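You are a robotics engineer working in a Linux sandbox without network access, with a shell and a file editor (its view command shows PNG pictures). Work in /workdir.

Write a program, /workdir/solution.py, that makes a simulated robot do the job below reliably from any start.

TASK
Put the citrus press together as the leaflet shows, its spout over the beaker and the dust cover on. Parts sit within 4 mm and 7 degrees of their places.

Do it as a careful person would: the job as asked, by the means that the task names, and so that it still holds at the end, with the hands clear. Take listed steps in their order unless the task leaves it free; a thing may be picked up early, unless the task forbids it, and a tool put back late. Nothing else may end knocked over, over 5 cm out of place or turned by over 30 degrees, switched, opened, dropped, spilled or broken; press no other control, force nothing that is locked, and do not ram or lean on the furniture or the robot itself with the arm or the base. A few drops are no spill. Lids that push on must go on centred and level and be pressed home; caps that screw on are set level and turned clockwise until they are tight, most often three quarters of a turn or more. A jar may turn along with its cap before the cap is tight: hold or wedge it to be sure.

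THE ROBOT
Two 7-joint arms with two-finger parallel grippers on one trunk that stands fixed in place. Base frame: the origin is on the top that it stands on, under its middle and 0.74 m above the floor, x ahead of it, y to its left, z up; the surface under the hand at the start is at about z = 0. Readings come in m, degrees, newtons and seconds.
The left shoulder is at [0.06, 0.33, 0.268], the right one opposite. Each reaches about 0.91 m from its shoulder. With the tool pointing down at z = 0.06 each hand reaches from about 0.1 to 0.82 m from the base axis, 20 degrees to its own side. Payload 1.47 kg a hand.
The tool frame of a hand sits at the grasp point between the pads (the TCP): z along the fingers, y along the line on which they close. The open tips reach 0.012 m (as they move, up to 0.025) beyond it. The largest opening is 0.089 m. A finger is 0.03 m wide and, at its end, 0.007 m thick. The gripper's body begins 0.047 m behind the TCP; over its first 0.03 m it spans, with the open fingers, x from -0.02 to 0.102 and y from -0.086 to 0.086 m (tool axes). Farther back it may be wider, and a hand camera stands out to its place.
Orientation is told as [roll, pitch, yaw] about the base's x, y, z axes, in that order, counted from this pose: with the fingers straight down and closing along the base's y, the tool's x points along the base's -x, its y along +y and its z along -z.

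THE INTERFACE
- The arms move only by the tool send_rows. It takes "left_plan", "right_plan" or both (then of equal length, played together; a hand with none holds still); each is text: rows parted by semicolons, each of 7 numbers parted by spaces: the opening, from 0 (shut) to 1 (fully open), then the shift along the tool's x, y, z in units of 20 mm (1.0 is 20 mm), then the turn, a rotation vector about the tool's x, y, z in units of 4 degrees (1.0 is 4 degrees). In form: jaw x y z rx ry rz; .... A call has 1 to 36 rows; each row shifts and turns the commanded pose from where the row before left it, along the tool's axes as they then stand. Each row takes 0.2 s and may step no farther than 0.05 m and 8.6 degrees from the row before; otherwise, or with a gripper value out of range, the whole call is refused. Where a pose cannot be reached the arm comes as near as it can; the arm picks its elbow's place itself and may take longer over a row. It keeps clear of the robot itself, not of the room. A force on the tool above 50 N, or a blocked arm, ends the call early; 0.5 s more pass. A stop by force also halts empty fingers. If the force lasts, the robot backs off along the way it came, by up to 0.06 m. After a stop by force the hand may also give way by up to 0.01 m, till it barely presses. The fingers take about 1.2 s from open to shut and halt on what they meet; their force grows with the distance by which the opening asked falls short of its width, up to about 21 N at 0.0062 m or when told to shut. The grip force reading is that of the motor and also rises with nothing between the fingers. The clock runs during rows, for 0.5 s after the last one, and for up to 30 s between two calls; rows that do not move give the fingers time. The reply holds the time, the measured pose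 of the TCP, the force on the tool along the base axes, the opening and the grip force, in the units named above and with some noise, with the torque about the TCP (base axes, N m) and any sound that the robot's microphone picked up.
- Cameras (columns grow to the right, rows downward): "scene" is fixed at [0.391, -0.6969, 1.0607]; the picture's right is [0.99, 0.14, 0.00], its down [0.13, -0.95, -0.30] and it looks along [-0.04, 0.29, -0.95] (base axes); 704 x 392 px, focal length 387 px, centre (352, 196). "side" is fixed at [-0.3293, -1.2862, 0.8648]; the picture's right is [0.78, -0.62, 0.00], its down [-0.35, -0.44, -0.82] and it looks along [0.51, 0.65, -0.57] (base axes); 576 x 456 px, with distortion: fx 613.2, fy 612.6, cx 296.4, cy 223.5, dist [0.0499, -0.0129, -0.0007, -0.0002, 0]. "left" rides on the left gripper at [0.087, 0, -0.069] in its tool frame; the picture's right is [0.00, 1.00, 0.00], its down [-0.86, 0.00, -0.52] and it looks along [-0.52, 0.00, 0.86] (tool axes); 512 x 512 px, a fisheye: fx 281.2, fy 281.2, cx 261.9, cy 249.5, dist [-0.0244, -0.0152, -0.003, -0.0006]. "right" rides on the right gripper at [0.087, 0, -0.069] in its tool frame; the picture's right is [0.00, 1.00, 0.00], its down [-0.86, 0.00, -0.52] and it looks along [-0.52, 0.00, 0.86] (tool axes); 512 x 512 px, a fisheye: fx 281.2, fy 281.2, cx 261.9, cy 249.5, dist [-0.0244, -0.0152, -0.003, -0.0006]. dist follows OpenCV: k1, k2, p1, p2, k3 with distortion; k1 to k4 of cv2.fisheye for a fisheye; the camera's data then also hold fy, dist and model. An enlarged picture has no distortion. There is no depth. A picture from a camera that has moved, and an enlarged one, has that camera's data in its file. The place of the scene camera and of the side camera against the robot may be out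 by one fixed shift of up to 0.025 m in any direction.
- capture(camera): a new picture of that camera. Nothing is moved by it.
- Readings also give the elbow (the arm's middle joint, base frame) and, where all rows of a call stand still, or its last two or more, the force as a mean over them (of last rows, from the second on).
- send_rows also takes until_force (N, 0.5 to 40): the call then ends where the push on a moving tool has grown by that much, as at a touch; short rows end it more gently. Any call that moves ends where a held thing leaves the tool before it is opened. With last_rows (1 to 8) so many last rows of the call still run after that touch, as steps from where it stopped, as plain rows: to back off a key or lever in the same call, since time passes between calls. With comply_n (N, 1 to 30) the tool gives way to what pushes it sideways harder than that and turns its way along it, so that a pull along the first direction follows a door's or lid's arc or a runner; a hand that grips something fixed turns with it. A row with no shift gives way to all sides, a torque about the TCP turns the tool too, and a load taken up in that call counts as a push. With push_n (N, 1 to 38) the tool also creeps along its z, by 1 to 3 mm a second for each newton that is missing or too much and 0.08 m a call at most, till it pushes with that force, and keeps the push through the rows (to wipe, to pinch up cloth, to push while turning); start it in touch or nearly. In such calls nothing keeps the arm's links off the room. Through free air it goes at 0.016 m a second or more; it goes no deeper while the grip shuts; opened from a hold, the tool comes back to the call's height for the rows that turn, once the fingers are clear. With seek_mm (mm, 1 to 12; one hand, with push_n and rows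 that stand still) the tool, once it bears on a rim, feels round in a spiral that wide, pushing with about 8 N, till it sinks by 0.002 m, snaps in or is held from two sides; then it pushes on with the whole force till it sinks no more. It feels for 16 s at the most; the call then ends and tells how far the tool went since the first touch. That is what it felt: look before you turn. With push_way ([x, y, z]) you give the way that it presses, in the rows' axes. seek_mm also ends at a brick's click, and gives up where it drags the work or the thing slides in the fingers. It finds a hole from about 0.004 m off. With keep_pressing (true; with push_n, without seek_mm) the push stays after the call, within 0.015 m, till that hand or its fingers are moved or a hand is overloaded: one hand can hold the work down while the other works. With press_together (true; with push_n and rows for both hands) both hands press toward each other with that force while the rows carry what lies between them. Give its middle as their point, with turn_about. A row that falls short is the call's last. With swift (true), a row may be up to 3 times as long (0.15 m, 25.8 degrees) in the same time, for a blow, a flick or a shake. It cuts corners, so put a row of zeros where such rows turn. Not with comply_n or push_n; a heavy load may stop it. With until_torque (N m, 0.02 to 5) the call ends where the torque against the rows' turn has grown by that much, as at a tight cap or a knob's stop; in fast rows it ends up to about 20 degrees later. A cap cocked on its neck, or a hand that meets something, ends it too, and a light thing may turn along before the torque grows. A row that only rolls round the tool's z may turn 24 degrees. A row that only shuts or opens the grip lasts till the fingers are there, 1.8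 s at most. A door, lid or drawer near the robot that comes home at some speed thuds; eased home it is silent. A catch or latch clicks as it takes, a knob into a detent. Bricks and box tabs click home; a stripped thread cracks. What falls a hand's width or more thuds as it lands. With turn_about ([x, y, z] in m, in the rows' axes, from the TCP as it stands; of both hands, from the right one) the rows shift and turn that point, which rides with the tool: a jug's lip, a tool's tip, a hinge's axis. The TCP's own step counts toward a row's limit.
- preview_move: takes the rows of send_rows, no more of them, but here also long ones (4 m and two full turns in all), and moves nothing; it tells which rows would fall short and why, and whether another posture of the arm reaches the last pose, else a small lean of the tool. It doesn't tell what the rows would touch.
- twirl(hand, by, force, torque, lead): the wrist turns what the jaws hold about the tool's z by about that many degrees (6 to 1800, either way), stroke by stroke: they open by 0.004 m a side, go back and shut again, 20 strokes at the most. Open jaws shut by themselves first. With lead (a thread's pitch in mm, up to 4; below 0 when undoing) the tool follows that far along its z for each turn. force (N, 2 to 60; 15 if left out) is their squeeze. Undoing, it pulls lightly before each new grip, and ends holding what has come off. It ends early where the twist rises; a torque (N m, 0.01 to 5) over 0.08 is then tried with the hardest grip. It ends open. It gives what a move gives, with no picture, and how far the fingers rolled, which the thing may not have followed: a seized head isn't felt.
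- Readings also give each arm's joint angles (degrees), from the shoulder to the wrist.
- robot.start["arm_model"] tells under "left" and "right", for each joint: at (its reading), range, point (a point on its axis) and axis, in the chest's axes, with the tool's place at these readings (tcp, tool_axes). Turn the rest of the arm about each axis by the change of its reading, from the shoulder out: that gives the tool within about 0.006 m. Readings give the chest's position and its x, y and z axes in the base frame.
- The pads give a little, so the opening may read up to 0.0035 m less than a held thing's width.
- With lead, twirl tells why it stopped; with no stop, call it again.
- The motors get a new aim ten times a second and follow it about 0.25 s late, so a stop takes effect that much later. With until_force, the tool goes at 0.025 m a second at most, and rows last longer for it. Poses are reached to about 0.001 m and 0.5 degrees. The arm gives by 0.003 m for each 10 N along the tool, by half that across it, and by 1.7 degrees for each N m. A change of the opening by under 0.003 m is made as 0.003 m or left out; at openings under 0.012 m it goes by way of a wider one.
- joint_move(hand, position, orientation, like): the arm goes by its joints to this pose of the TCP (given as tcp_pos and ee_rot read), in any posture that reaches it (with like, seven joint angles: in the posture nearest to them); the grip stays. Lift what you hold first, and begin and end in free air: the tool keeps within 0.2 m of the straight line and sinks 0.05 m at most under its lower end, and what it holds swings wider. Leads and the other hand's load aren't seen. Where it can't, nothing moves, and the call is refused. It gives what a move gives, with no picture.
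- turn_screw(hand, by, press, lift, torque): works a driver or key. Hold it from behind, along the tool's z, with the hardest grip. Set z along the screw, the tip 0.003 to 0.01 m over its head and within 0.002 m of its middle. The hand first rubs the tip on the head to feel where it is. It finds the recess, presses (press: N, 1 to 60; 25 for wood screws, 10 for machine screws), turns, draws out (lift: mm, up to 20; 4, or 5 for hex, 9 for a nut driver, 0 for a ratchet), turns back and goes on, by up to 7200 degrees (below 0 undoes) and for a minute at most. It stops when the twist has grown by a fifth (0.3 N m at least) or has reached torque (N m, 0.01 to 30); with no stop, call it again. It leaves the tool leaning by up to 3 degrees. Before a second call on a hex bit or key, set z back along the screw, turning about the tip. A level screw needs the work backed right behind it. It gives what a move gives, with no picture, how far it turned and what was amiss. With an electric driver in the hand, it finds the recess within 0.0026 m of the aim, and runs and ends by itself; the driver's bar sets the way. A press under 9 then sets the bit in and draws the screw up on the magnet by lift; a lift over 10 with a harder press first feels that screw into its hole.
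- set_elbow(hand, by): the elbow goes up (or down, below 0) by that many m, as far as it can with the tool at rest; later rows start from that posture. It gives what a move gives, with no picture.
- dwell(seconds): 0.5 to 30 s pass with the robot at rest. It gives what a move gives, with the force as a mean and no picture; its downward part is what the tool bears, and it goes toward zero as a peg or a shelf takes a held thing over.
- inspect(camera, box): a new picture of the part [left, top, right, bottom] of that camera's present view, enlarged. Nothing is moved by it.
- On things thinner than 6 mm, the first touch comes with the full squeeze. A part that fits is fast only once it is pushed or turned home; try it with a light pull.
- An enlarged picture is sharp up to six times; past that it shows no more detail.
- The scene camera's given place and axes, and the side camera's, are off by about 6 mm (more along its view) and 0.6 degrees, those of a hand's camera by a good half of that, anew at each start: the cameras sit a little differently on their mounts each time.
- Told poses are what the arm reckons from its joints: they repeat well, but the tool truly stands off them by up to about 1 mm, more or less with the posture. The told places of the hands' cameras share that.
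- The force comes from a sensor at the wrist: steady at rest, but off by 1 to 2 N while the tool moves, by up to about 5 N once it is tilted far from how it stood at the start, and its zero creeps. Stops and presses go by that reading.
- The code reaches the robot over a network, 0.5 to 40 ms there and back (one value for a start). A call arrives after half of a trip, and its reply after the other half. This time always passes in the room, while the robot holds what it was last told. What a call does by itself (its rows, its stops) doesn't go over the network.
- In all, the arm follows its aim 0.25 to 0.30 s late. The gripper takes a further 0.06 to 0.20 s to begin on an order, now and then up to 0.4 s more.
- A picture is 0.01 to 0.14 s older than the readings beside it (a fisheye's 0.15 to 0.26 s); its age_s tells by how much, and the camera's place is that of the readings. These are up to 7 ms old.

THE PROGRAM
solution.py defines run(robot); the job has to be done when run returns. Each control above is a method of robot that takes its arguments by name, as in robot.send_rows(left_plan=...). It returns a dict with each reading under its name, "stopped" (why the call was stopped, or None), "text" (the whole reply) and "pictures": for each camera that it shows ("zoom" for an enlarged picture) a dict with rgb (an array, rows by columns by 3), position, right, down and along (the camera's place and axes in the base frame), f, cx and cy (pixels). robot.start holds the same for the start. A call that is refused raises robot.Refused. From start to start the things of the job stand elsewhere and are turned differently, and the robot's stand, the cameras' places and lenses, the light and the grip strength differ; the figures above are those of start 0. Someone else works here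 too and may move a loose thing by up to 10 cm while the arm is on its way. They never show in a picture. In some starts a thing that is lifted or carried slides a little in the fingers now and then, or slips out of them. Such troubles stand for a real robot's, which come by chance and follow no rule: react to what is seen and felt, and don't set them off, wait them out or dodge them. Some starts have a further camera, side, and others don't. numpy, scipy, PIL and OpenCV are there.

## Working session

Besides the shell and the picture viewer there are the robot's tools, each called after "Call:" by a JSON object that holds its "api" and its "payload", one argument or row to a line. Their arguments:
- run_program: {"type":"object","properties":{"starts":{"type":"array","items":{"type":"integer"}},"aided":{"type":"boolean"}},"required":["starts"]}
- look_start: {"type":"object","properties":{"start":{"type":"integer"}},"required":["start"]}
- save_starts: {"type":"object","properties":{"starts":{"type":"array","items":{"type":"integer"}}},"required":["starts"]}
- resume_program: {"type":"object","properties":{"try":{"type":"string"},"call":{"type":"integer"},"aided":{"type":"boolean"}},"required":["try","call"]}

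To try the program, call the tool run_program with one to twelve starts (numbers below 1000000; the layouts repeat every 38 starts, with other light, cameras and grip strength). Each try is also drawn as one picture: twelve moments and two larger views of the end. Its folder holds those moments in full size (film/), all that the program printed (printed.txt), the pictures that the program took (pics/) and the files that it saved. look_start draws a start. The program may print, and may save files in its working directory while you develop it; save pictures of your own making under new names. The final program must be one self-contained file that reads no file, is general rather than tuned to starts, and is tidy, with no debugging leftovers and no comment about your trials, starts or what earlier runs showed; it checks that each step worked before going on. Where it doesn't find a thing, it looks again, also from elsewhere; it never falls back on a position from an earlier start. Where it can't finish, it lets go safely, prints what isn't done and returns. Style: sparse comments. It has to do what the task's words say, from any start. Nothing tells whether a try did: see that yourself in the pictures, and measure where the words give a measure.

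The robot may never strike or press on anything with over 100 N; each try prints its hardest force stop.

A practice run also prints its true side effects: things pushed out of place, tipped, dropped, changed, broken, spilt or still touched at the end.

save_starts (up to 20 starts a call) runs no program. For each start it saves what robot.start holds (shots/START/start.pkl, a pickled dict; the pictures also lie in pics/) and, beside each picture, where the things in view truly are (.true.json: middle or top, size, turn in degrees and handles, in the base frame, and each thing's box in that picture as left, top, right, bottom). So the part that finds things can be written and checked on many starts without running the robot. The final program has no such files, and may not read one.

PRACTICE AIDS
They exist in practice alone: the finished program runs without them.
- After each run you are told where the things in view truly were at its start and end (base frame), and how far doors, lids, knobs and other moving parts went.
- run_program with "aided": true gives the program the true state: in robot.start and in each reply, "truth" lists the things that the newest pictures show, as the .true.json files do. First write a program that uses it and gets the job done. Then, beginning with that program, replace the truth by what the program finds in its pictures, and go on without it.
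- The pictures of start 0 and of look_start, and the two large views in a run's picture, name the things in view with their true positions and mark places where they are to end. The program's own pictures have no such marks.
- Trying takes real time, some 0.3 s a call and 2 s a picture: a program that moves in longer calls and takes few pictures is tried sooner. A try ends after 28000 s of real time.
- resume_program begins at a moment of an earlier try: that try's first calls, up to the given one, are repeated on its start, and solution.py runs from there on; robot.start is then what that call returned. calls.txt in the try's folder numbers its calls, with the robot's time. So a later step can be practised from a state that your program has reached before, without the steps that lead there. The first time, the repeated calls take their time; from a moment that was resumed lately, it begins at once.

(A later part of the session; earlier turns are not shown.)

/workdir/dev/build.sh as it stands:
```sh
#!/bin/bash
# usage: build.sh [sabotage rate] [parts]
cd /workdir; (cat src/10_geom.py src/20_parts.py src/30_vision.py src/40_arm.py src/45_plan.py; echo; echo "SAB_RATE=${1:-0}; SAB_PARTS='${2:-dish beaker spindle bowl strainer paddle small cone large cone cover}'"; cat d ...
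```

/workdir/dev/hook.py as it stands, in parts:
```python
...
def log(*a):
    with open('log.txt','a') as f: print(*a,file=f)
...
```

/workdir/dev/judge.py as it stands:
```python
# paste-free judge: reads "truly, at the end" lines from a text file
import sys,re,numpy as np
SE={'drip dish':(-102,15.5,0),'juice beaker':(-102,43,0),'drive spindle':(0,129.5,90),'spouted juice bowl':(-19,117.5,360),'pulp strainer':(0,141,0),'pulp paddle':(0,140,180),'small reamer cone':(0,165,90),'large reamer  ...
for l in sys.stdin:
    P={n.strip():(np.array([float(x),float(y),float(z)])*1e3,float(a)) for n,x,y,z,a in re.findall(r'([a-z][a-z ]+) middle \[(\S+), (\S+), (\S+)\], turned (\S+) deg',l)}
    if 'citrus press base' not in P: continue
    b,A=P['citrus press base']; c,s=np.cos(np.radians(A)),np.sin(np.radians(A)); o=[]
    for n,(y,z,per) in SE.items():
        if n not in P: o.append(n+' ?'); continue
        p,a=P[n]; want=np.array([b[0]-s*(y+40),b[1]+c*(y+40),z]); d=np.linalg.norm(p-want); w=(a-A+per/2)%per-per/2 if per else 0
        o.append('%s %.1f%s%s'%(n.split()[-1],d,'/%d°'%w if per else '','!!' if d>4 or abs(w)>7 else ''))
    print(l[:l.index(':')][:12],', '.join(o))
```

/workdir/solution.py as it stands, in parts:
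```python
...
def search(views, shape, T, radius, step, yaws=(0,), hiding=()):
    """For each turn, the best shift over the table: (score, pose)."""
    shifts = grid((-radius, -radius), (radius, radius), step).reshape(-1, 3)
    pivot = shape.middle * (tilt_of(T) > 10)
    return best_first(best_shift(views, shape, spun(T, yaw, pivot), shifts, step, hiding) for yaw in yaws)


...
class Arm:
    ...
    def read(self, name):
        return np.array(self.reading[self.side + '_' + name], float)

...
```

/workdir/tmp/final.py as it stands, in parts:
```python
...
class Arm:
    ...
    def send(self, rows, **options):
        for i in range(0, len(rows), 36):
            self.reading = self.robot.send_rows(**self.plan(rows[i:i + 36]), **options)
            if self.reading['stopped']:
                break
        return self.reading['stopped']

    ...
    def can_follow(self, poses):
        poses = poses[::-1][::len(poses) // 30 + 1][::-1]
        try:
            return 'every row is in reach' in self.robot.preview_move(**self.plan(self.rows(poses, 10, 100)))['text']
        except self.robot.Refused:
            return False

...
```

Call:
{"api": "run_program", "payload": {
  "starts": [20,21,22,23,24,25]
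}}

```text
start 20: the program ran to its end; ended at 525 s after 325 calls; force stops 0; side effects: none; picture: runs/025_start20/film.png
truly, at the start (base frame, m): citrus press base middle [0.47, 0.059, 0.057], turned -90.0 degrees; drip dish middle [0.272, 0.063, 0.01], turned -107.0 degrees; juice beaker middle [0.266, -0.182, 0.033], turned -72.0 degrees; drive spindle middle [0.199, -0.115, 0.027], turned 118.0 degrees; spouted juice bowl middle [0.522, 0.266, 0.023], turned -145.0 degrees; pulp strainer middle [0.327, 0.311, 0.015], turned 13.0 degrees; pulp paddle middle [0.18, 0.059, 0.006], turned 109.0 degrees; small reamer cone middle [0.144, -0.199, 0.019], turned -48.0 degrees; large reamer cone middle [0.347, -0.302, 0.024], turned 65.0 degrees; dust cover middle [0.43, -0.166, 0.043], turned -108.0 degrees; oregano pot middle [0.425, 0.43, 0.043], turned -85.0 degrees; paprika pot middle [0.335, 0.43, 0.043], turned -82.0 degrees; leaflet middle [0.629, -0.299, 0.133], turned -89.0 degrees; turmeric pot middle [0.44, 0.515, 0.043], turned -102.0 degrees; pepper pot middle [0.35, 0.515, 0.043], turned -76.0 degrees
truly, at the end (base frame, m): citrus press base middle [0.47, 0.059, 0.057], turned -90.0 degrees; drip dish middle [0.408, 0.058, 0.016], turned -18.0 degrees; juice beaker middle [0.408, 0.057, 0.043], turned -41.0 degrees; drive spindle middle [0.51, 0.058, 0.129], turned 90.0 degrees; spouted juice bowl middle [0.492, 0.058, 0.118], turned -90.0 degrees; pulp strainer middle [0.511, 0.057, 0.141], turned 59.0 degrees; pulp paddle middle [0.51, 0.059, 0.14], turned 91.0 degrees; small reamer cone middle [0.509, 0.058, 0.165], turned -91.0 degrees; large reamer cone middle [0.509, 0.058, 0.173], turned 111.0 degrees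; dust cover middle [0.51, 0.058, 0.183], turned -93.0 degrees
truly, parts that move: brown mailer front wall turns from 90 (shut) to 0 (open) degrees: 0 at the start, 0 to 0 on the way, 0 at the end; brown mailer right front ear turns from 90 (shut) to 0 (open) degrees: -0 at the start, -0 to -0 on the way, -0 at the end; brown mailer left front ear turns from 90 (shut) to 0 (open) degrees: -0 at the start, -0 to -0 on the way, -0 at the end; brown mailer left back ear turns from 90 (shut) to 0 (open) degrees: 0 at the start, 0 to 0 on the way, 0 at the end; brown mailer left inner wall turns from 90 (shut) to 0 (open) degrees: 0 at the start, 0 to 0 on the way, 0 at the end; brown mailer left lid wing turns from 90 (shut) to 0 (open) degrees: 0 at the start, 0 to 0 on the way, 0 at the end; brown mailer left wall top turns from 90 (shut) to 0 (open) degrees: 0 at the start, 0 to 0 on the way, 0 at the end; brown mailer left outer wall turns from 90 (shut) to 0 (open) degrees: -0 at the start, -0 to -0 on the way, -0 at the end

start 21: the program ran to its end; ended at 486 s after 308 calls; force stops 0; side effects: none; picture: runs/025_start21/film.png
truly, at the start (base frame, m): citrus press base middle [0.466, -0.197, 0.057], turned 71.0 degrees; drip dish middle [0.274, -0.256, 0.01], turned 149.0 degrees; juice beaker middle [0.182, -0.389, 0.033], turned 174.0 degrees; drive spindle middle [0.169, -0.103, 0.027], turned -93.0 degrees; spouted juice bowl middle [0.491, 0.019, 0.023], turned 80.0 degrees; pulp strainer middle [0.322, 0.068, 0.015], turned -6.0 degrees; pulp paddle middle [0.21, -0.499, 0.006], turned 173.0 degrees; small reamer cone middle [0.272, -0.623, 0.019], turned 59.0 degrees; large reamer cone middle [0.308, -0.448, 0.024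], turned -77.0 degrees; dust cover middle [0.446, -0.398, 0.043], turned 91.0 degrees; brown mailer left inner wall middle [0.103, -0.867, 0.002], turned to 0.0 degrees (shut 90.0, open 0.0); brown mailer left wall top middle [0.103, -0.899, 0.002], turned to 0.0 degrees (shut 90.0, open 0.0); terracotta sample middle [0.23, -0.85, 0.008], turned -85.0 degrees; brown mailer left outer wall middle [0.103, -0.932, 0.002], turned to -0.0 degrees (shut 90.0, open 0.0); brown mailer left front ear middle [0.021, -0.941, 0.002], turned to -0.0 degrees (shut 90.0, open 0.0); oregano pot middle [0.425, 0.18, 0.043], turned -85.0 degrees
truly, at the end (base frame, m): citrus press base middle [0.466, -0.197, 0.057], turned 71.0 degrees; drip dish middle [0.526, -0.218, 0.016], turned 159.0 degrees; juice beaker middle [0.527, -0.218, 0.043], turned 155.0 degrees; drive spindle middle [0.428, -0.184, 0.129], turned 159.0 degrees; spouted juice bowl middle [0.446, -0.191, 0.118], turned 71.0 degrees; pulp strainer middle [0.429, -0.184, 0.141], turned -40.0 degrees; pulp paddle middle [0.429, -0.184, 0.14], turned -111.0 degrees; large reamer cone middle [0.428, -0.183, 0.173], turned -21.0 degrees; dust cover middle [0.43, -0.185, 0.183], turned 132.0 degrees; leaflet middle [0.629, -0.539, 0.133], turned -92.0 degrees
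truly, parts that move: brown mailer left inner wall turns from 90 (shut) to 0 (open) degrees: 0 at the start, 0 to 0 on the way, 0 at the end; brown mailer left wall top turns from 90 (shut) to 0 (open) degrees: 0 at the start, 0 to 0 on the way, 0 at the end; brown mailer left outer wall turns from 90 (shut) to 0 (open) degrees: -0 at the start, -0 to -0 on the way, -0 at the end; brown mailer left front ear turns from 90 (shut) to 0 (open) degrees: -0 at the start, -0 to -0 on the way, -0 at the end; brown mailer left back ear turns from 90 (shut) to 0 (open) degrees: 0 at the start, 0 to 0 on the way, 0 at the end; brown mailer left lid wing turns from 90 (shut) to 0 (open) degrees: 0 at the start, 0 to 0 on the way, 0 at the end

start 22: the program ran to its end; ended at 545 s after 339 calls; force stops 0; side effects: none; picture: runs/025_start22/film.png
truly, at the start (base frame, m): citrus press base middle [0.412, 0.107, 0.057], turned -91.0 degrees; drip dish middle [0.229, -0.111, 0.01], turned -156.0 degrees; juice beaker middle [0.323, -0.219, 0.033], turned -8.0 degrees; drive spindle middle [0.404, -0.144, 0.027], turned -102.0 degrees; spouted juice bowl middle [0.387, 0.279, 0.023], turned -101.0 degrees; pulp strainer middle [0.36, 0.429, 0.015], turned -176.0 degrees; pulp paddle middle [0.174, 0.215, 0.006], turned -99.0 degrees; small reamer cone middle [0.42, -0.214, 0.019], turned -121.0 degrees; large reamer cone middle [0.198, 0.079, 0.024], turned -47.0 degrees; dust cover middle [0.391, -0.047, 0.043], turned -83.0 degrees; oregano pot middle [0.425, 0.53, 0.043], turned -85.0 degrees; leaflet middle [0.629, -0.18, 0.133], turned -90.0 degrees; paprika pot middle [0.335, 0.53, 0.043], turned -82.0 degrees; turmeric pot middle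 [0.44, 0.615, 0.043], turned -102.0 degrees; pepper pot middle [0.35, 0.615, 0.043], turned -76.0 degrees; juniper pot middle [0.26, 0.615, 0.043], turned -93.0 degrees
truly, at the end (base frame, m): citrus press base middle [0.412, 0.107, 0.057], turned -91.0 degrees; drip dish middle [0.35, 0.107, 0.016], turned -123.0 degrees; juice beaker middle [0.351, 0.106, 0.043], turned 65.0 degrees; drive spindle middle [0.453, 0.106, 0.129], turned -2.0 degrees; spouted juice bowl middle [0.434, 0.106, 0.118], turned -91.0 degrees; pulp strainer middle [0.452, 0.106, 0.141], turned 152.0 degrees; pulp paddle middle [0.452, 0.107, 0.14], turned -92.0 degrees; small reamer cone middle [0.453, 0.107, 0.165], turned -92.0 degrees; large reamer cone middle [0.453, 0.107, 0.173], turned -82.0 degrees; dust cover middle [0.453, 0.106, 0.183], turned -55.0 degrees; leaflet middle [0.629, -0.18, 0.133], turned -90.0 degrees
truly, parts that move: brown mailer front wall turns from 90 (shut) to 0 (open) degrees: 0 at the start, 0 to 0 on the way, 0 at the end; brown mailer right outer wall turns from 90 (shut) to 0 (open) degrees: -0 at the start, -0 to -0 on the way, -0 at the end; brown mailer left back ear turns from 90 (shut) to 0 (open) degrees: 0 at the start, 0 to 0 on the way, 0 at the end; brown mailer left lid wing turns from 90 (shut) to 0 (open) degrees: 0 at the start, 0 to 0 on the way, 0 at the end; brown mailer left outer wall turns from 90 (shut) to 0 (open) degrees: -0 at the start, -0 to -0 on the way, -0 at the end; brown mailer left wall top turns from 90 (shut) to 0 (open) degrees: 0 at the start, 0 to 0 on the way, 0 at the end; brown mailer left inner wall turns from 90 (shut) to 0 (open) degrees: 0 at the start, 0 to 0 on the way, 0 at the end; brown mailer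 tuck flap turns from 90 (shut) to 0 (open) degrees: -0 at the start, -0 to -0 on the way, -0 at the end

start 23: the program ran to its end; ended at 838 s after 466 calls; force stops 0; side effects: none; picture: runs/025_start23/film.png
truly, at the start (base frame, m): citrus press base middle [0.398, -0.347, 0.057], turned -100.0 degrees; drip dish middle [0.167, -0.244, 0.01], turned -43.0 degrees; juice beaker middle [0.271, -0.562, 0.033], turned 48.0 degrees; drive spindle middle [0.211, -0.477, 0.027], turned 167.0 degrees; spouted juice bowl middle [0.495, -0.149, 0.023], turned -113.0 degrees; pulp strainer middle [0.187, -0.068, 0.015], turned -113.0 degrees; pulp paddle middle [0.252, -0.668, 0.006], turned -140.0 degrees; small reamer cone middle [0.214, -0.346, 0.019], turned 169.0 degrees; large reamer cone middle [0.419, -0.642, 0.024], turned 28.0 degrees; dust cover middle [0.422, -0.515, 0.043], turned -90.0 degrees; oregano pot middle [0.425, 0.08, 0.043], turned -85.0 degrees; paprika pot middle [0.335, 0.08, 0.043], turned -82.0 degrees; turmeric pot middle [0.44, 0.165, 0.043], turned -102.0 degrees; pepper pot middle [0.35, 0.165, 0.043], turned -76.0 degrees; brown mailer left inner wall middle [0.103, -0.967, 0.002], turned to 0.0 degrees (shut 90.0, open 0.0); terracotta sample middle [0.23, -0.95, 0.008], turned -85.0 degrees
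truly, at the end (base frame, m): citrus press base middle [0.398, -0.347, 0.057], turned -100.0 degrees; drip dish middle [0.336, -0.336, 0.016], turned 85.0 degrees; juice beaker middle [0.336, -0.336, 0.043], turned 68.0 degrees; drive spindle middle [0.438, -0.353, 0.129], turned 169.0 degrees; spouted juice bowl middle [0.419, -0.35, 0.118], turned -100.0 degrees; pulp strainer middle [0.438, -0.353, 0.141], turned 178.0 degrees; pulp paddle middle [0.438, -0.353, 0.14], turned 80.0 degrees; small reamer cone middle [0.438, -0.354, 0.165], turned 167.0 degrees; large reamer cone middle [0.438, -0.354, 0.173], turned 75.0 degrees; dust cover middle [0.438, -0.353, 0.183], turned -40.0 degrees
truly, parts that move: brown mailer left inner wall turns from 90 (shut) to 0 (open) degrees: 0 at the start, 0 to 0 on the way, 0 at the end; brown mailer left front ear turns from 90 (shut) to 0 (open) degrees: -0 at the start, -0 to -0 on the way, -0 at the end; brown mailer left wall top turns from 90 (shut) to 0 (open) degrees: 0 at the start, 0 to 0 on the way, 0 at the end; brown mailer left back ear turns from 90 (shut) to 0 (open) degrees: 0 at the start, 0 to 0 on the way, 0 at the end; brown mailer left lid wing turns from 90 (shut) to 0 (open) degrees: 0 at the start, 0 to 0 on the way, 0 at the end

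start 24: the program ran to its end; ended at 606 s after 361 calls; force stops 0; side effects: none; picture: runs/025_start24/film.png
truly, at the start (base frame, m): citrus press base middle [0.502, -0.029, 0.057], turned 102.0 degrees; drip dish middle [0.255, -0.173, 0.01], turned -33.0 degrees; juice beaker middle [0.394, -0.359, 0.033], turned 9.0 degrees; drive spindle middle [0.138, -0.031, 0.027], turned 112.0 degrees; spouted juice bowl middle [0.52, 0.168, 0.023], turned 99.0 degrees; pulp strainer middle [0.134, 0.097, 0.015], turned -119.0 degrees; pulp paddle middle [0.202, -0.398, 0.006], turned 146.0 degrees; small reamer cone middle [0.309, -0.438, 0.019], turned -4.0 degrees; large reamer cone middle [0.14, -0.119, 0.024], turned -107.0 degrees; dust cover middle [0.45, -0.217, 0.043], turned 176.0 degrees; leaflet middle [0.64, -0.363, 0.133], turned -90.0 degrees; oregano pot middle [0.425, 0.33, 0.043], turned -85.0 degrees; paprika pot middle [0.335, 0.33, 0.043], turned -82.0 degrees
truly, at the end (base frame, m): citrus press base middle [0.502, -0.029, 0.057], turned 102.0 degrees; drip dish middle [0.563, -0.016, 0.016], turned 18.0 degrees; juice beaker middle [0.563, -0.016, 0.043], turned -24.0 degrees; drive spindle middle [0.463, -0.036, 0.129], turned 101.0 degrees; spouted juice bowl middle [0.482, -0.033, 0.118], turned 101.0 degrees; pulp strainer middle [0.462, -0.036, 0.141], turned -44.0 degrees; pulp paddle middle [0.463, -0.036, 0.14], turned -79.0 degrees; small reamer cone middle [0.463, -0.036, 0.165], turned 8.0 degrees; large reamer cone middle [0.464, -0.036, 0.173], turned -80.0 degrees; dust cover middle [0.462, -0.037, 0.183], turned -162.0 degrees; leaflet middle [0.64, -0.363, 0.133], turned -90.0 degrees
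truly, parts that move: brown mailer left front ear turns from 90 (shut) to 0 (open) degrees: -0 at the start, -0 to -0 on the way, -0 at the end; brown mailer front wall turns from 90 (shut) to 0 (open) degrees: 0 at the start, 0 to 0 on the way, 0 at the end; brown mailer left inner wall turns from 90 (shut) to 0 (open) degrees: 0 at the start, 0 to 0 on the way, 0 at the end; brown mailer left wall top turns from 90 (shut) to 0 (open) degrees: 0 at the start, 0 to 0 on the way, 0 at the end; brown mailer left back ear turns from 90 (shut) to 0 (open) degrees: 0 at the start, 0 to 0 on the way, 0 at the end; brown mailer left lid wing turns from 90 (shut) to 0 (open) degrees: 0 at the start, 0 to 0 on the way, 0 at the end; brown mailer left outer wall turns from 90 (shut) to 0 (open) degrees: -0 at the start, -0 to -0 on the way, -0 at the end; brown mailer right front ear turns from 90 (shut) to 0 (open) degrees: -0 at the start, -0 to -0 on the way, -0 at the end

start 25: the program ran to its end; ended at 630 s after 375 calls; force stops 0; side effects: none; picture: runs/025_start25/film.png
truly, at the start (base frame, m): citrus press base middle [0.416, 0.042, 0.057], turned 71.0 degrees; drip dish middle [0.202, -0.03, 0.01], turned -174.0 degrees; juice beaker middle [0.421, -0.337, 0.033], turned 150.0 degrees; drive spindle middle [0.333, -0.287, 0.027], turned 29.0 degrees; spouted juice bowl middle [0.48, 0.237, 0.023], turned 110.0 degrees; pulp strainer middle [0.099, 0.173, 0.015], turned 142.0 degrees; pulp paddle middle [0.156, -0.216, 0.006], turned 80.0 degrees; small reamer cone middle [0.256, -0.367, 0.019], turned 113.0 degrees; large reamer cone middle [0.247, -0.241, 0.024], turned -95.0 degrees; dust cover middle [0.383, -0.17, 0.043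], turned -118.0 degrees; leaflet middle [0.605, -0.284, 0.133], turned -93.0 degrees; oregano pot middle [0.425, 0.43, 0.043], turned -85.0 degrees; paprika pot middle [0.335, 0.43, 0.043], turned -82.0 degrees
truly, at the end (base frame, m): citrus press base middle [0.416, 0.042, 0.057], turned 71.0 degrees; drip dish middle [0.476, 0.022, 0.016], turned 123.0 degrees; juice beaker middle [0.476, 0.022, 0.043], turned 176.0 degrees; drive spindle middle [0.379, 0.055, 0.129], turned 70.0 degrees; spouted juice bowl middle [0.397, 0.048, 0.118], turned 70.0 degrees; pulp strainer middle [0.38, 0.056, 0.141], turned 125.0 degrees; pulp paddle middle [0.379, 0.055, 0.14], turned 70.0 degrees; small reamer cone middle [0.379, 0.055, 0.165], turned 159.0 degrees; large reamer cone middle [0.38, 0.055, 0.173], turned -40.0 degrees; dust cover middle [0.379, 0.056, 0.183], turned -77.0 degrees; brown mailer front wall middle [0.02, -0.8, 0.002], turned to 0.0 degrees (shut 90.0, open 0.0); brown mailer right front ear middle [0.021, -0.909, 0.002], turned to -0.0 degrees (shut 90.0, open 0.0); brown mailer left front ear middle [0.021, -0.691, 0.002], turned to -0.0 degrees (shut 90.0, open 0.0); leaflet middle [0.605, -0.284, 0.133], turned -93.0 degrees; brown mailer middle [0.104, -0.8, 0.002], turned -90.0 degrees
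truly, parts that move: brown mailer front wall turns from 90 (shut) to 0 (open) degrees: 0 at the start, 0 to 0 on the way, 0 at the end; brown mailer left front ear turns from 90 (shut) to 0 (open) degrees: -0 at the start, -0 to -0 on the way, -0 at the end; brown mailer left back ear turns from 90 (shut) to 0 (open) degrees: 0 at the start, 0 to 0 on the way, 0 at the end; brown mailer left inner wall turns from 90 (shut) to 0 (open) degrees: 0 at the start, 0 to 0 on the way, 0 at the end; brown mailer left lid wing turns from 90 (shut) to 0 (open) degrees: 0 at the start, 0 to 0 on the way, 0 at the end; brown mailer left wall top turns from 90 (shut) to 0 (open) degrees: 0 at the start, 0 to 0 on the way, 0 at the end; brown mailer left outer wall turns from 90 (shut) to 0 (open) degrees: -0 at the start, -0 to -0 on the way, -0 at the end; brown mailer right front ear turns from 90 (shut) to 0 (open) degrees: -0 at the start, -0 to -0 on the way, -0 at the end
```

```bash
cd /workdir; cat runs/025_start*/printed.txt; python3 dev/judge.py <<'E'
20: citrus press base middle [0.47, 0.059, 0.057], turned -90.0 degrees; drip dish middle [0.408, 0.058, 0.016], turned -18.0 degrees; juice beaker middle [0.408, 0.057, 0.043], turned -41.0 degrees; drive spindle middle [0.51, 0.058, 0.129], turned 90.0 degrees; spouted juice bowl middle [0.492, 0.058, 0.118], turned -90.0 degrees; pulp strainer middle [0.511, 0.057, 0.141], turned 59.0 degrees; pulp paddle middle [0.51, 0.059, 0.14], turned 91.0 degrees; small reamer cone middle [0.509, 0.058, 0.165], turned -91.0 degrees; large reamer cone middle [0.509, 0.058, 0.173], turned 111.0 degrees; dust cover middle [0.51, 0.058, 0.183], turned -93.0 degrees
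21: citrus press base middle [0.466, -0.197, 0.057], turned 71.0 degrees; drip dish middle [0.526, -0.218, 0.016], turned 159.0 degrees; juice beaker middle [0.527, -0.218, 0.043], turned 155.0 degrees; drive spindle middle [0.428, -0.184, 0.129], turned 159.0 degrees; spouted juice bowl middle [0.446, -0.191, 0.118], turned 71.0 degrees; pulp strainer middle [0.429, -0.184, 0.141], turned -40.0 degrees; pulp paddle middle [0.429, -0.184, 0.14], turned -111.0 degrees; large reamer cone middle [0.428, -0.183, 0.173], turned -21.0 degrees; dust cover middle [0.43, -0.185, 0.183], turned 132.0 degrees
22: citrus press base middle [0.412, 0.107, 0.057], turned -91.0 degrees; drip dish middle [0.35, 0.107, 0.016], turned -123.0 degrees; juice beaker middle [0.351, 0.106, 0.043], turned 65.0 degrees; drive spindle middle [0.453, 0.106, 0.129], turned -2.0 degrees; spouted juice bowl middle [0.434, 0.106, 0.118], turned -91.0 degrees; pulp strainer middle [0.452, 0.106, 0.141], turned 152.0 degrees; pulp paddle middle [0.452, 0.107, 0.14], turned -92.0 degrees; small reamer cone middle [0.453, 0.107, 0.165], turned -92.0 degrees; large reamer cone middle [0.453, 0.107, 0.173], turned -82.0 degrees; dust cover middle [0.453, 0.106, 0.183], turned -55.0 degrees
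23: citrus press base middle [0.398, -0.347, 0.057], turned -100.0 degrees; drip dish middle [0.336, -0.336, 0.016], turned 85.0 degrees; juice beaker middle [0.336, -0.336, 0.043], turned 68.0 degrees; drive spindle middle [0.438, -0.353, 0.129], turned 169.0 degrees; spouted juice bowl middle [0.419, -0.35, 0.118], turned -100.0 degrees; pulp strainer middle [0.438, -0.353, 0.141], turned 178.0 degrees; pulp paddle middle [0.438, -0.353, 0.14], turned 80.0 degrees; small reamer cone middle [0.438, -0.354, 0.165], turned 167.0 degrees; large reamer cone middle [0.438, -0.354, 0.173], turned 75.0 degrees; dust cover middle [0.438, -0.353, 0.183], turned -40.0 degrees
24: citrus press base middle [0.502, -0.029, 0.057], turned 102.0 degrees; drip dish middle [0.563, -0.016, 0.016], turned 18.0 degrees; juice beaker middle [0.563, -0.016, 0.043], turned -24.0 degrees; drive spindle middle [0.463, -0.036, 0.129], turned 101.0 degrees; spouted juice bowl middle [0.482, -0.033, 0.118], turned 101.0 degrees; pulp strainer middle [0.462, -0.036, 0.141], turned -44.0 degrees; pulp paddle middle [0.463, -0.036, 0.14], turned -79.0 degrees; small reamer cone middle [0.463, -0.036, 0.165], turned 8.0 degrees; large reamer cone middle [0.464, -0.036, 0.173], turned -80.0 degrees; dust cover middle [0.462, -0.037, 0.183], turned -162.0 degrees
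25: citrus press base middle [0.416, 0.042, 0.057], turned 71.0 degrees; drip dish middle [0.476, 0.022, 0.016], turned 123.0 degrees; juice beaker middle [0.476, 0.022, 0.043], turned 176.0 degrees; drive spindle middle [0.379, 0.055, 0.129], turned 70.0 degrees; spouted juice bowl middle [0.397, 0.048, 0.118], turned 70.0 degrees; pulp strainer middle [0.38, 0.056, 0.141], turned 125.0 degrees; pulp paddle middle [0.379, 0.055, 0.14], turned 70.0 degrees; small reamer cone middle [0.379, 0.055, 0.165], turned 159.0 degrees; large reamer cone middle [0.38, 0.055, 0.173], turned -40.0 degrees; dust cover middle [0.379, 0.056, 0.183], turned -77.0 degrees
E
for r in runs/024* runs/025*; do echo $r $(grep -c capture $r/calls.txt); done; grep -v -E "^[0-9]+ [0-9.]+ s [a-z_]+$" runs/025*/calls.txt | head
```

```text
20 dish 1.1, beaker 2.0, spindle 1.1/0°, bowl 1.5/0°, strainer 2.2, paddle 0.0/1°, cone 1.4/-1°, cone 1.4, cover 1.0
21 dish 1.7, beaker 2.5, spindle 0.5/-2°, bowl 1.0/0°, strainer 0.8, paddle 0.8/-2°, small reamer cone ?, cone 1.0, cover 2.1
22 dish 1.2, beaker 2.3, spindle 1.2/-1°, bowl 1.3/0°, strainer 0.3, paddle 0.7/-1°, cone 1.2/-1°, cone 1.2, cover 1.1
23 dish 1.1, beaker 1.0, spindle 1.2/-1°, bowl 0.9/0°, strainer 1.1, paddle 1.1/0°, cone 0.6/-3°, cone 0.6, cover 1.1
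24 dish 0.6, beaker 0.4, spindle 1.4/-1°, bowl 0.8/-1°, strainer 1.6, paddle 1.3/-1°, cone 1.3/-4°, cone 1.7, cover 0.9
25 dish 1.5, beaker 1.4, spindle 1.0/-1°, bowl 1.3/-1°, strainer 2.1, paddle 0.8/-1°, cone 0.8/-2°, cone 1.8, cover 1.3
runs/024_start54 29
runs/024_start82 11
runs/025_start20 11
runs/025_start21 11
runs/025_start22 17
runs/025_start23 29
runs/025_start24 20
runs/025_start25 20
```

View /workdir/runs/025_start23/film.png

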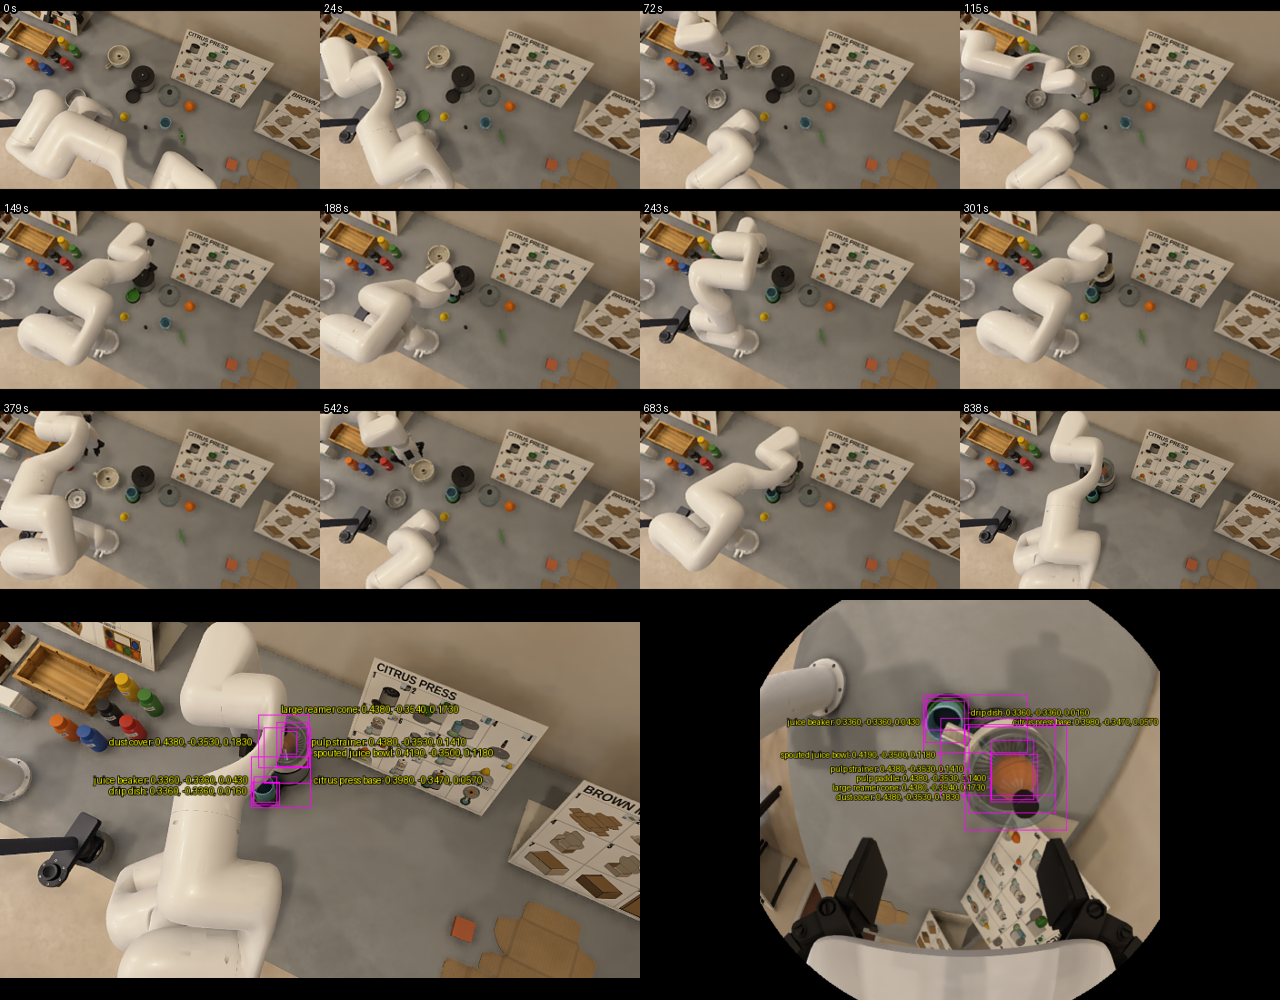

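```bash
cd /workdir; cp solution.py tmp/final_v1.py; dev/build.sh; python3 - <<'E'
import re,glob
o=[]
for f in sorted(glob.glob('/workdir/runs/0[12]*/log.txt')):
    if f.split('/')[3]<'018': continue
    s=open(f).read()
    m=re.search(r'DONE.*spindleREL\[\S+ \S+ \S+ y(\S+).*small coneREL\[\S+ \S+ \S+ y(\S+)',s)
    if m:
        w=lambda a:(a+45)%90-45
        o.append((int(w(float(m[1]))),int(w(float(m[2]))),len(re.findall('touch small cone',s))))
print(o)
E
```

```text
2001 solution.py
[(-1, -1, 6), (0, -3, 1), (-1, -1, 11), (0, -1, 13), (0, 2, 4), (-1, 0, 9), (1, 1, 1), (0, 4, 1), (0, 0, 13), (0, 0, 2), (0, 0, 6), (-1, 2, 7), (-1, -1, 8), (1, 3, 10), (0, 0, 7), (1, 3, 11), (0, 1, 1), (0, 2, 4), (0, 0, 10), (0, 0, 3), (0, 0, 12)]
```

Call:
{"api": "run_program", "payload": {
  "starts": [23],
  "aided": true
}}

```text
start 23: the program ran to its end; ended at 615 s after 373 calls; force stops 0; side effects: none; picture: runs/026_start23/film.png
truly, at the start (base frame, m): citrus press base middle [0.398, -0.347, 0.057], turned -100.0 degrees; drip dish middle [0.167, -0.244, 0.01], turned -43.0 degrees; juice beaker middle [0.271, -0.562, 0.033], turned 48.0 degrees; drive spindle middle [0.211, -0.477, 0.027], turned 167.0 degrees; spouted juice bowl middle [0.495, -0.149, 0.023], turned -113.0 degrees; pulp strainer middle [0.187, -0.068, 0.015], turned -113.0 degrees; pulp paddle middle [0.252, -0.668, 0.006], turned -140.0 degrees; small reamer cone middle [0.214, -0.346, 0.019], turned 169.0 degrees; large reamer cone middle [0.419, -0.642, 0.024], turned 28.0 degrees; dust cover middle [0.422, -0.515, 0.043], turned -90.0 degrees; oregano pot middle [0.425, 0.08, 0.043], turned -85.0 degrees; paprika pot middle [0.335, 0.08, 0.043], turned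 -82.0 degrees; turmeric pot middle [0.44, 0.165, 0.043], turned -102.0 degrees; pepper pot middle [0.35, 0.165, 0.043], turned -76.0 degrees; brown mailer left inner wall middle [0.103, -0.967, 0.002], turned to 0.0 degrees (shut 90.0, open 0.0); terracotta sample middle [0.23, -0.95, 0.008], turned -85.0 degrees
truly, at the end (base frame, m): citrus press base middle [0.398, -0.347, 0.057], turned -100.0 degrees; drip dish middle [0.336, -0.336, 0.016], turned 84.0 degrees; juice beaker middle [0.338, -0.336, 0.043], turned 68.0 degrees; drive spindle middle [0.438, -0.354, 0.129], turned 170.0 degrees; spouted juice bowl middle [0.419, -0.351, 0.118], turned -100.0 degrees; pulp strainer middle [0.438, -0.354, 0.141], turned 177.0 degrees; pulp paddle middle [0.438, -0.353, 0.14], turned 80.0 degrees; small reamer cone middle [0.438, -0.354, 0.165], turned 172.0 degrees; large reamer cone middle [0.438, -0.353, 0.173], turned 75.0 degrees; dust cover middle [0.439, -0.354, 0.183], turned -40.0 degrees
truly, parts that move: brown mailer left inner wall turns from 90 (shut) to 0 (open) degrees: 0 at the start, 0 to 0 on the way, 0 at the end; brown mailer left front ear turns from 90 (shut) to 0 (open) degrees: -0 at the start, -0 to -0 on the way, -0 at the end; brown mailer left wall top turns from 90 (shut) to 0 (open) degrees: 0 at the start, 0 to 0 on the way, 0 at the end; brown mailer left back ear turns from 90 (shut) to 0 (open) degrees: 0 at the start, 0 to 0 on the way, 0 at the end; brown mailer left lid wing turns from 90 (shut) to 0 (open) degrees: 0 at the start, 0 to 0 on the way, 0 at the end
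```

```bash
cd /workdir; python3 dev/sum.py runs/026_start23; grep -E "bowl" runs/026_start23/log.txt | cut -c1-150 | head -20; awk '{print $2, $4}' runs/025_start23/calls.txt | sed -n '150,235p' | tr '\n' ';' | sed 's/send_rows/s/g; s/preview_move/p/g'; ls runs/025_start23/pics | grep png | sed -n '48,75p' | tr '\n' ' '
```

```text
== runs/026_start23 [370 611s] DON
   [26 32s]    after TRUE [0.167, -0.244, 0.01] z[0.0, 0.019] tilt 0 yaw -43.0
   [139 226s] pushed spindle {} short 9.4 [-4.1  0.8  7.5] ERR[-1.4 0.4 0.4 y0.1] 
      [141 t=230.9] send_rows STOP stopped in row 4 (right hand): it sank and bears again, or is held from two sides; the commanded pose is now the measured one
   [141 231s] pushed spindle {'seek_mm': 3} short 0.2 [-0.4  0.4  0.9] ERR[-1.0 0.3 0.2 y0.3] 
      [160 t=257.3] send_rows STOP stopped in row 4 (right hand): the held thing left the tool; the commanded pose is now the measured one
   [160 257s] MISHAP Mishap('the bowl slipped out of the fingers') TRUE [0.504, -0.168, 0.023] z[0.0, 0.045] tilt 0 yaw -135.0
   [184 289s] track [0.36 0.42 0.38] [0.36 0.42 0.38] (0.2 0.3 0.0|0.0 0.0 -0.3) ERR[-0.4 0.3 0.0 y-0.9]
   [184 289s] spots bowl [(0.5, 0.53, -0.18, 0.03), (0.15, 0.72, -0.16, 0.1), (0.13, 0.72, -0.06, 0.08), (0.09, 0.58, -0.01, 0.18)] [ 0.51 -0.18  0.02]
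   [197 322s]   fallen bowl [ 0.53 -0.2   0.03] 0.62 at [ 504. -168.   24.] z3.6..45.6 tilt 1 TRUE [0.504, -0.168, 0.023] z[0.0, 0.045] tilt 0 yaw -135.0
   [197 322s] LOCATED bowl 0.62 at [ 504. -168.   24.] z3.0..45.0 tilt 0 TRUE [0.504, -0.168, 0.023] z[0.0, 0.045] tilt 0 yaw -135.0
   [197 322s] NOT SEATED bowl (-184.2 48.2 -95.0|0.0 0.0 -34.2) REL[-183.8 48.9 0.0 y-35 t0]
   [197 322s]    after TRUE [0.504, -0.168, 0.023] z[0.0, 0.045] tilt 0 yaw -135.0
  ok dish 1.0, beake 1.1, spind 0.6/0°, bowl 0.5/0°, strai 0.6, paddl 1.1/0°, small 0.6/2°, large 1.1, cover 1.6
[26 32s] found bowl [(0.42, 0.52, -0.16), (0.03, 0.69, 0.6)] ERR[2.7 0.6 0.0 y-0.0]
[145 236s] WAY bowl 0.5 right 0 29 False
[152 246s] look bowl 0.72/0.55 (1.4 -2.6 0.0|0.0 0.0 -0.1) ERR[-0.3 0.3 0.0 y-0.1]
[154 248s] look bowl 0.67/0.55 (0.4 0.0 0.0|0.0 0.0 0.1) ERR[-0.4 -0.1 0.0 y0.0]
[157 254s] closed on bowl width 28.1 off (0.3 0.8 -0.7|-0.1 -0.3 -0.2) [-0.1  0.1  0.1]
[160 257s] MISHAP Mishap('the bowl slipped out of the fingers') TRUE [0.504, -0.168, 0.023] z[0.0, 0.045] tilt 0 yaw -135.0
[184 289s] spots bowl [(0.5, 0.53, -0.18, 0.03), (0.15, 0.72, -0.16, 0.1), (0.13, 0.72, -0.06, 0.08), (0.09, 0.58, -0.01, 0.18)] [ 0.51 -0.18  0.02]
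[197 322s]   fallen bowl [ 0.53 -0.2   0.03] 0.62 at [ 504. -168.   24.] z3.6..45.6 tilt 1 TRUE [0.504, -0.168, 0.023] z[0.0, 0.045] tilt 0 yaw -135.0
[197 322s] LOCATED bowl 0.62 at [ 504. -168.   24.] z3.0..45.0 tilt 0 TRUE [0.504, -0.168, 0.023] z[0.0, 0.045] tilt 0 yaw -135.0
[197 322s] NOT SEATED bowl (-184.2 48.2 -95.0|0.0 0.0 -34.2) REL[-183.8 48.9 0.0 y-35 t0]
[197 322s] WAY bowl 1.6 right 0 29 False
[204 348s] look bowl 0.70/0.53 (0.2 0.1 0.0|0.0 0.0 -0.1) ERR[0.4 0.1 0.0 y0.2]
[206 350s] look bowl 0.68/0.55 (-0.2 -0.2 0.0|0.0 0.0 0.1) ERR[0.4 0.4 0.0 y0.3]
[209 357s] closed on bowl width 28.1 off (-0.1 1.4 0.6|0.2 -0.2 -0.2) [-0.4  0.1  0.7]
[217 367s] load bowl 0.66/0.72 width 28.1 (-0.1 0.2 -0.1|0.0 0.0 -0.1) ERR[-0.2 0.3 0.5 y0.3]
[220 378s] touch bowl True short -0.0 [-0.7 -0.1  0.2] ERR[-0.5 0.4 -0.0 y-0.7]
[223 381s] SEATED bowl 0.66/0.57/0.65 (-0.3 0.4 0.0|0.0 0.0 0.6) (-0.4 -0.1 0.8|-0.1 0.3 -0.1) ERR[-0.1 0.9 0.0 y0.1] REL[0.3 0.4 95.0 y0 t0]
[350 580s]   anchor bowl [0.72] (0.0 -0.0 0.0|0.0 0.0 -0.0) ERR[0.4 0.7 0.0 y0.1]
[370 611s] DONE dishREL[-0.1 -103.0 6.0 y-176 t0] beakerREL[-0.4 -101.0 10.0 y168 t0] spindleREL[-0.1 0.6 103.0 y-90 t0] bowlREL[0.3 0.4 95.0 y0 t0] s
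238.1 inspect;239.6 s;242.6 s;244.2 s;244.2 inspect;246.2 s;247.8 s;247.8 p;251.8 s;251.8 inspect;254.5 s;254.6 inspect;256.2 s;264.1 s;265.5 s;267.2 s;268.5 s;270.4 s;271.8 s;273.4 s;274.8 s;276.5 s;277.9 s;279.6 s;283.3 s;283.4 inspect;286.0 s;286.1 inspect;301.2 s;309.3 s;310.7 s;312.3 s;313.7 s;314.8 s;316.2 s;317.8 s;319.1 s;320.6 s;322.0 s;323.6 s;327.3 s;327.4 inspect;330.1 s;330.2 inspect;331.9 s;339.9 s;341.3 s;342.8 s;344.2 s;345.8 s;347.1 s;348.8 s;350.2 s;351.8 s;353.1 s;354.8 s;358.6 s;359.9 s;360.0 p;364.6 s;364.6 inspect;366.1 s;369.7 s;371.1 s;373.3 s;375.3 s;375.3 p;378.9 s;380.6 joint_move;382.4 s;382.4 capture;384.2 joint_move;385.2 s;385.2 capture;387.2 joint_move;388.2 s;388.2 capture;391.2 joint_move;393.0 s;397.2 joint_move;399.1 s;399.2 capture;401.0 joint_move;402.0 s;402.0 capture;403.9 joint_move;222_zoom.png 224_zoom.png 243_zoom.png 254_right.png 257_right.png 260_right.png 266_left.png 269_left.png 272_left.png 280_right.png 283_right.png 286_right.png 294_zoom.png 296_zoom.png 302_right.png 306_right.png 309_right.png 314_left.png 317_left.png 320_left.png 326_left.png 329_left.png 332_left.png 342_zoom.png 344_zoom.png 348_zoom.png 355_zoom.png 357_zoom.png 
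```

```bash
cd /workdir; grep inspect runs/025_start23/calls.txt | sed -n '24,40p' | tr '\n' ';'; ls runs/025_start23/pics | grep png | sed -n '36,50p' | tr '\n' ' '; python3 - <<'E'
import cv2,glob,numpy as np
fs=[f for f in sorted(glob.glob('/workdir/runs/025_start23/pics/*_zoom.png')) if 150<=int(f.split('/')[-1][:3])<=245]
print([f[-12:] for f in fs])
ims=[]
for f in fs[:12]:
    im=cv2.resize(cv2.imread(f),(320,320)); cv2.putText(im,f[-12:-9],(5,20),0,0.7,(0,0,255),2); ims.append(im)
while len(ims)%4: ims.append(0*ims[0])
cv2.imwrite('/workdir/tmp/m.png',np.vstack([np.hstack(ims[i:i+4]) for i in range(0,len(ims),4)]))
E
```

```text
125 203.4 s inspect;129 208.6 s inspect;134 215.9 s inspect;136 218.0 s inspect;141 226.1 s inspect;148 235.9 s inspect;150 238.1 s inspect;154 244.2 s inspect;159 251.8 s inspect;161 254.6 s inspect;175 283.4 s inspect;177 286.1 s inspect;191 327.4 s inspect;193 330.2 s inspect;210 364.6 s inspect;257 466.1 s inspect;259 468.3 s inspect;148_zoom.png 152_zoom.png 158_zoom.png 160_zoom.png 165_zoom.png 173_zoom.png 175_zoom.png 180_zoom.png 185_zoom.png 187_zoom.png 203_zoom.png 206_zoom.png 222_zoom.png 224_zoom.png 243_zoom.png ['152_zoom.png', '158_zoom.png', '160_zoom.png', '165_zoom.png', '173_zoom.png', '175_zoom.png', '180_zoom.png', '185_zoom.png', '187_zoom.png', '203_zoom.png', '206_zoom.png', '222_zoom.png', '224_zoom.png', '243_zoom.png']
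```

View /workdir/tmp/m.png

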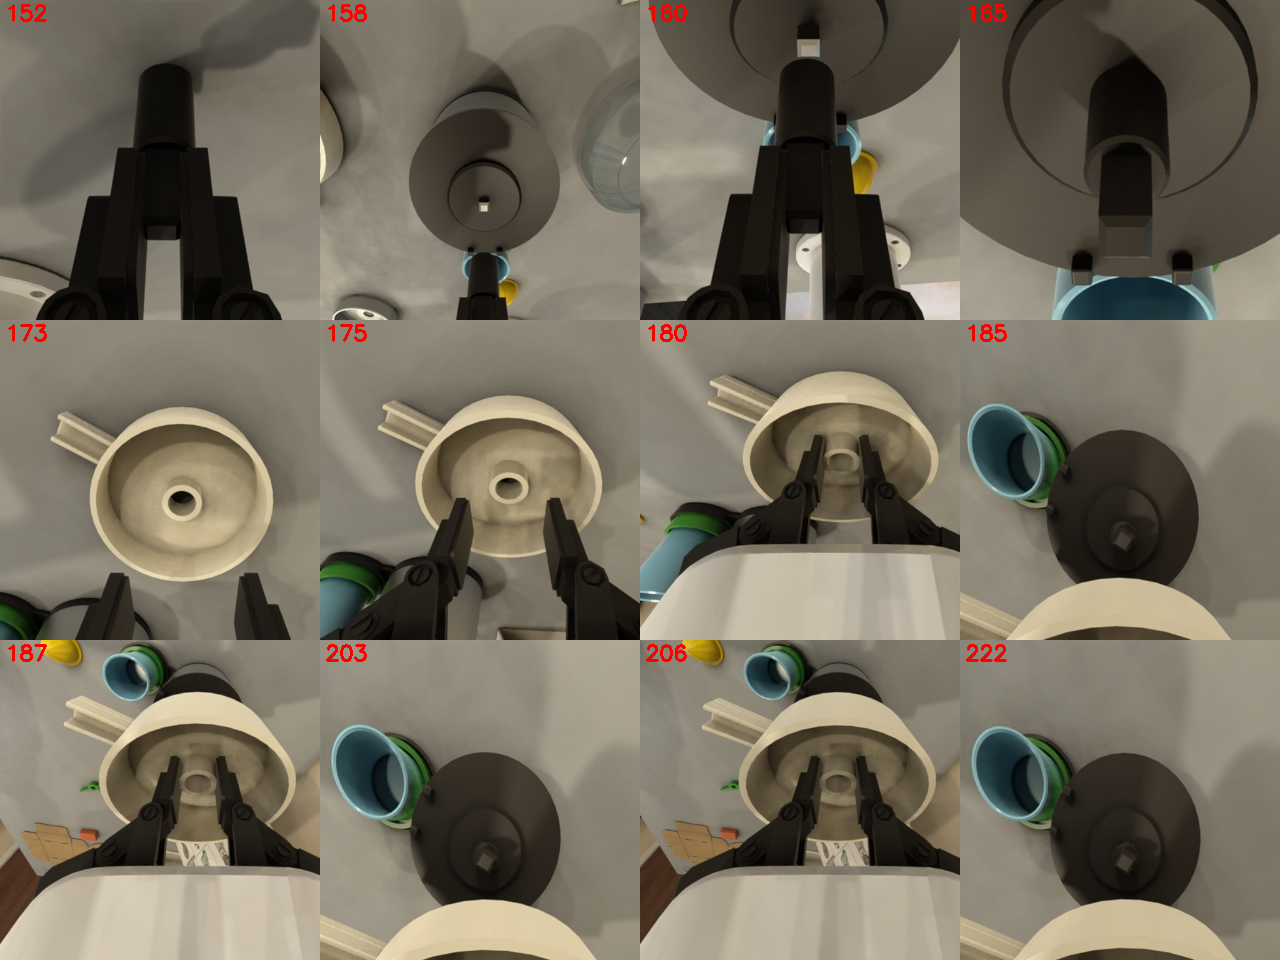

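```bash
cd /workdir; sed -n '158,178p' runs/025_start23/calls.txt | tr '\n' ';'; cat > solution.py <<'E'
def run(robot):
    print(robot.start['text'][:900])
    for cam in ('right','scene'):
        r=robot.capture(camera=cam)
        for t in r.get('truth',[]):
            if any(k in t['name'] for k in ('bowl','base','spindle')): print(t['name'],t['centre'],t['foot_top_z'],t['yaw'],t['tilt'])
E
```

```text
158 251.8 s send_rows;159 251.8 s inspect;160 254.5 s send_rows;161 254.6 s inspect;162 256.2 s send_rows;163 264.1 s send_rows;164 265.5 s send_rows;165 267.2 s send_rows;166 268.5 s send_rows;167 270.4 s send_rows;168 271.8 s send_rows;169 273.4 s send_rows;170 274.8 s send_rows;171 276.5 s send_rows;172 277.9 s send_rows;173 279.6 s send_rows;174 283.3 s send_rows;175 283.4 s inspect;176 286.0 s send_rows;177 286.1 s inspect;178 301.2 s send_rows;
```

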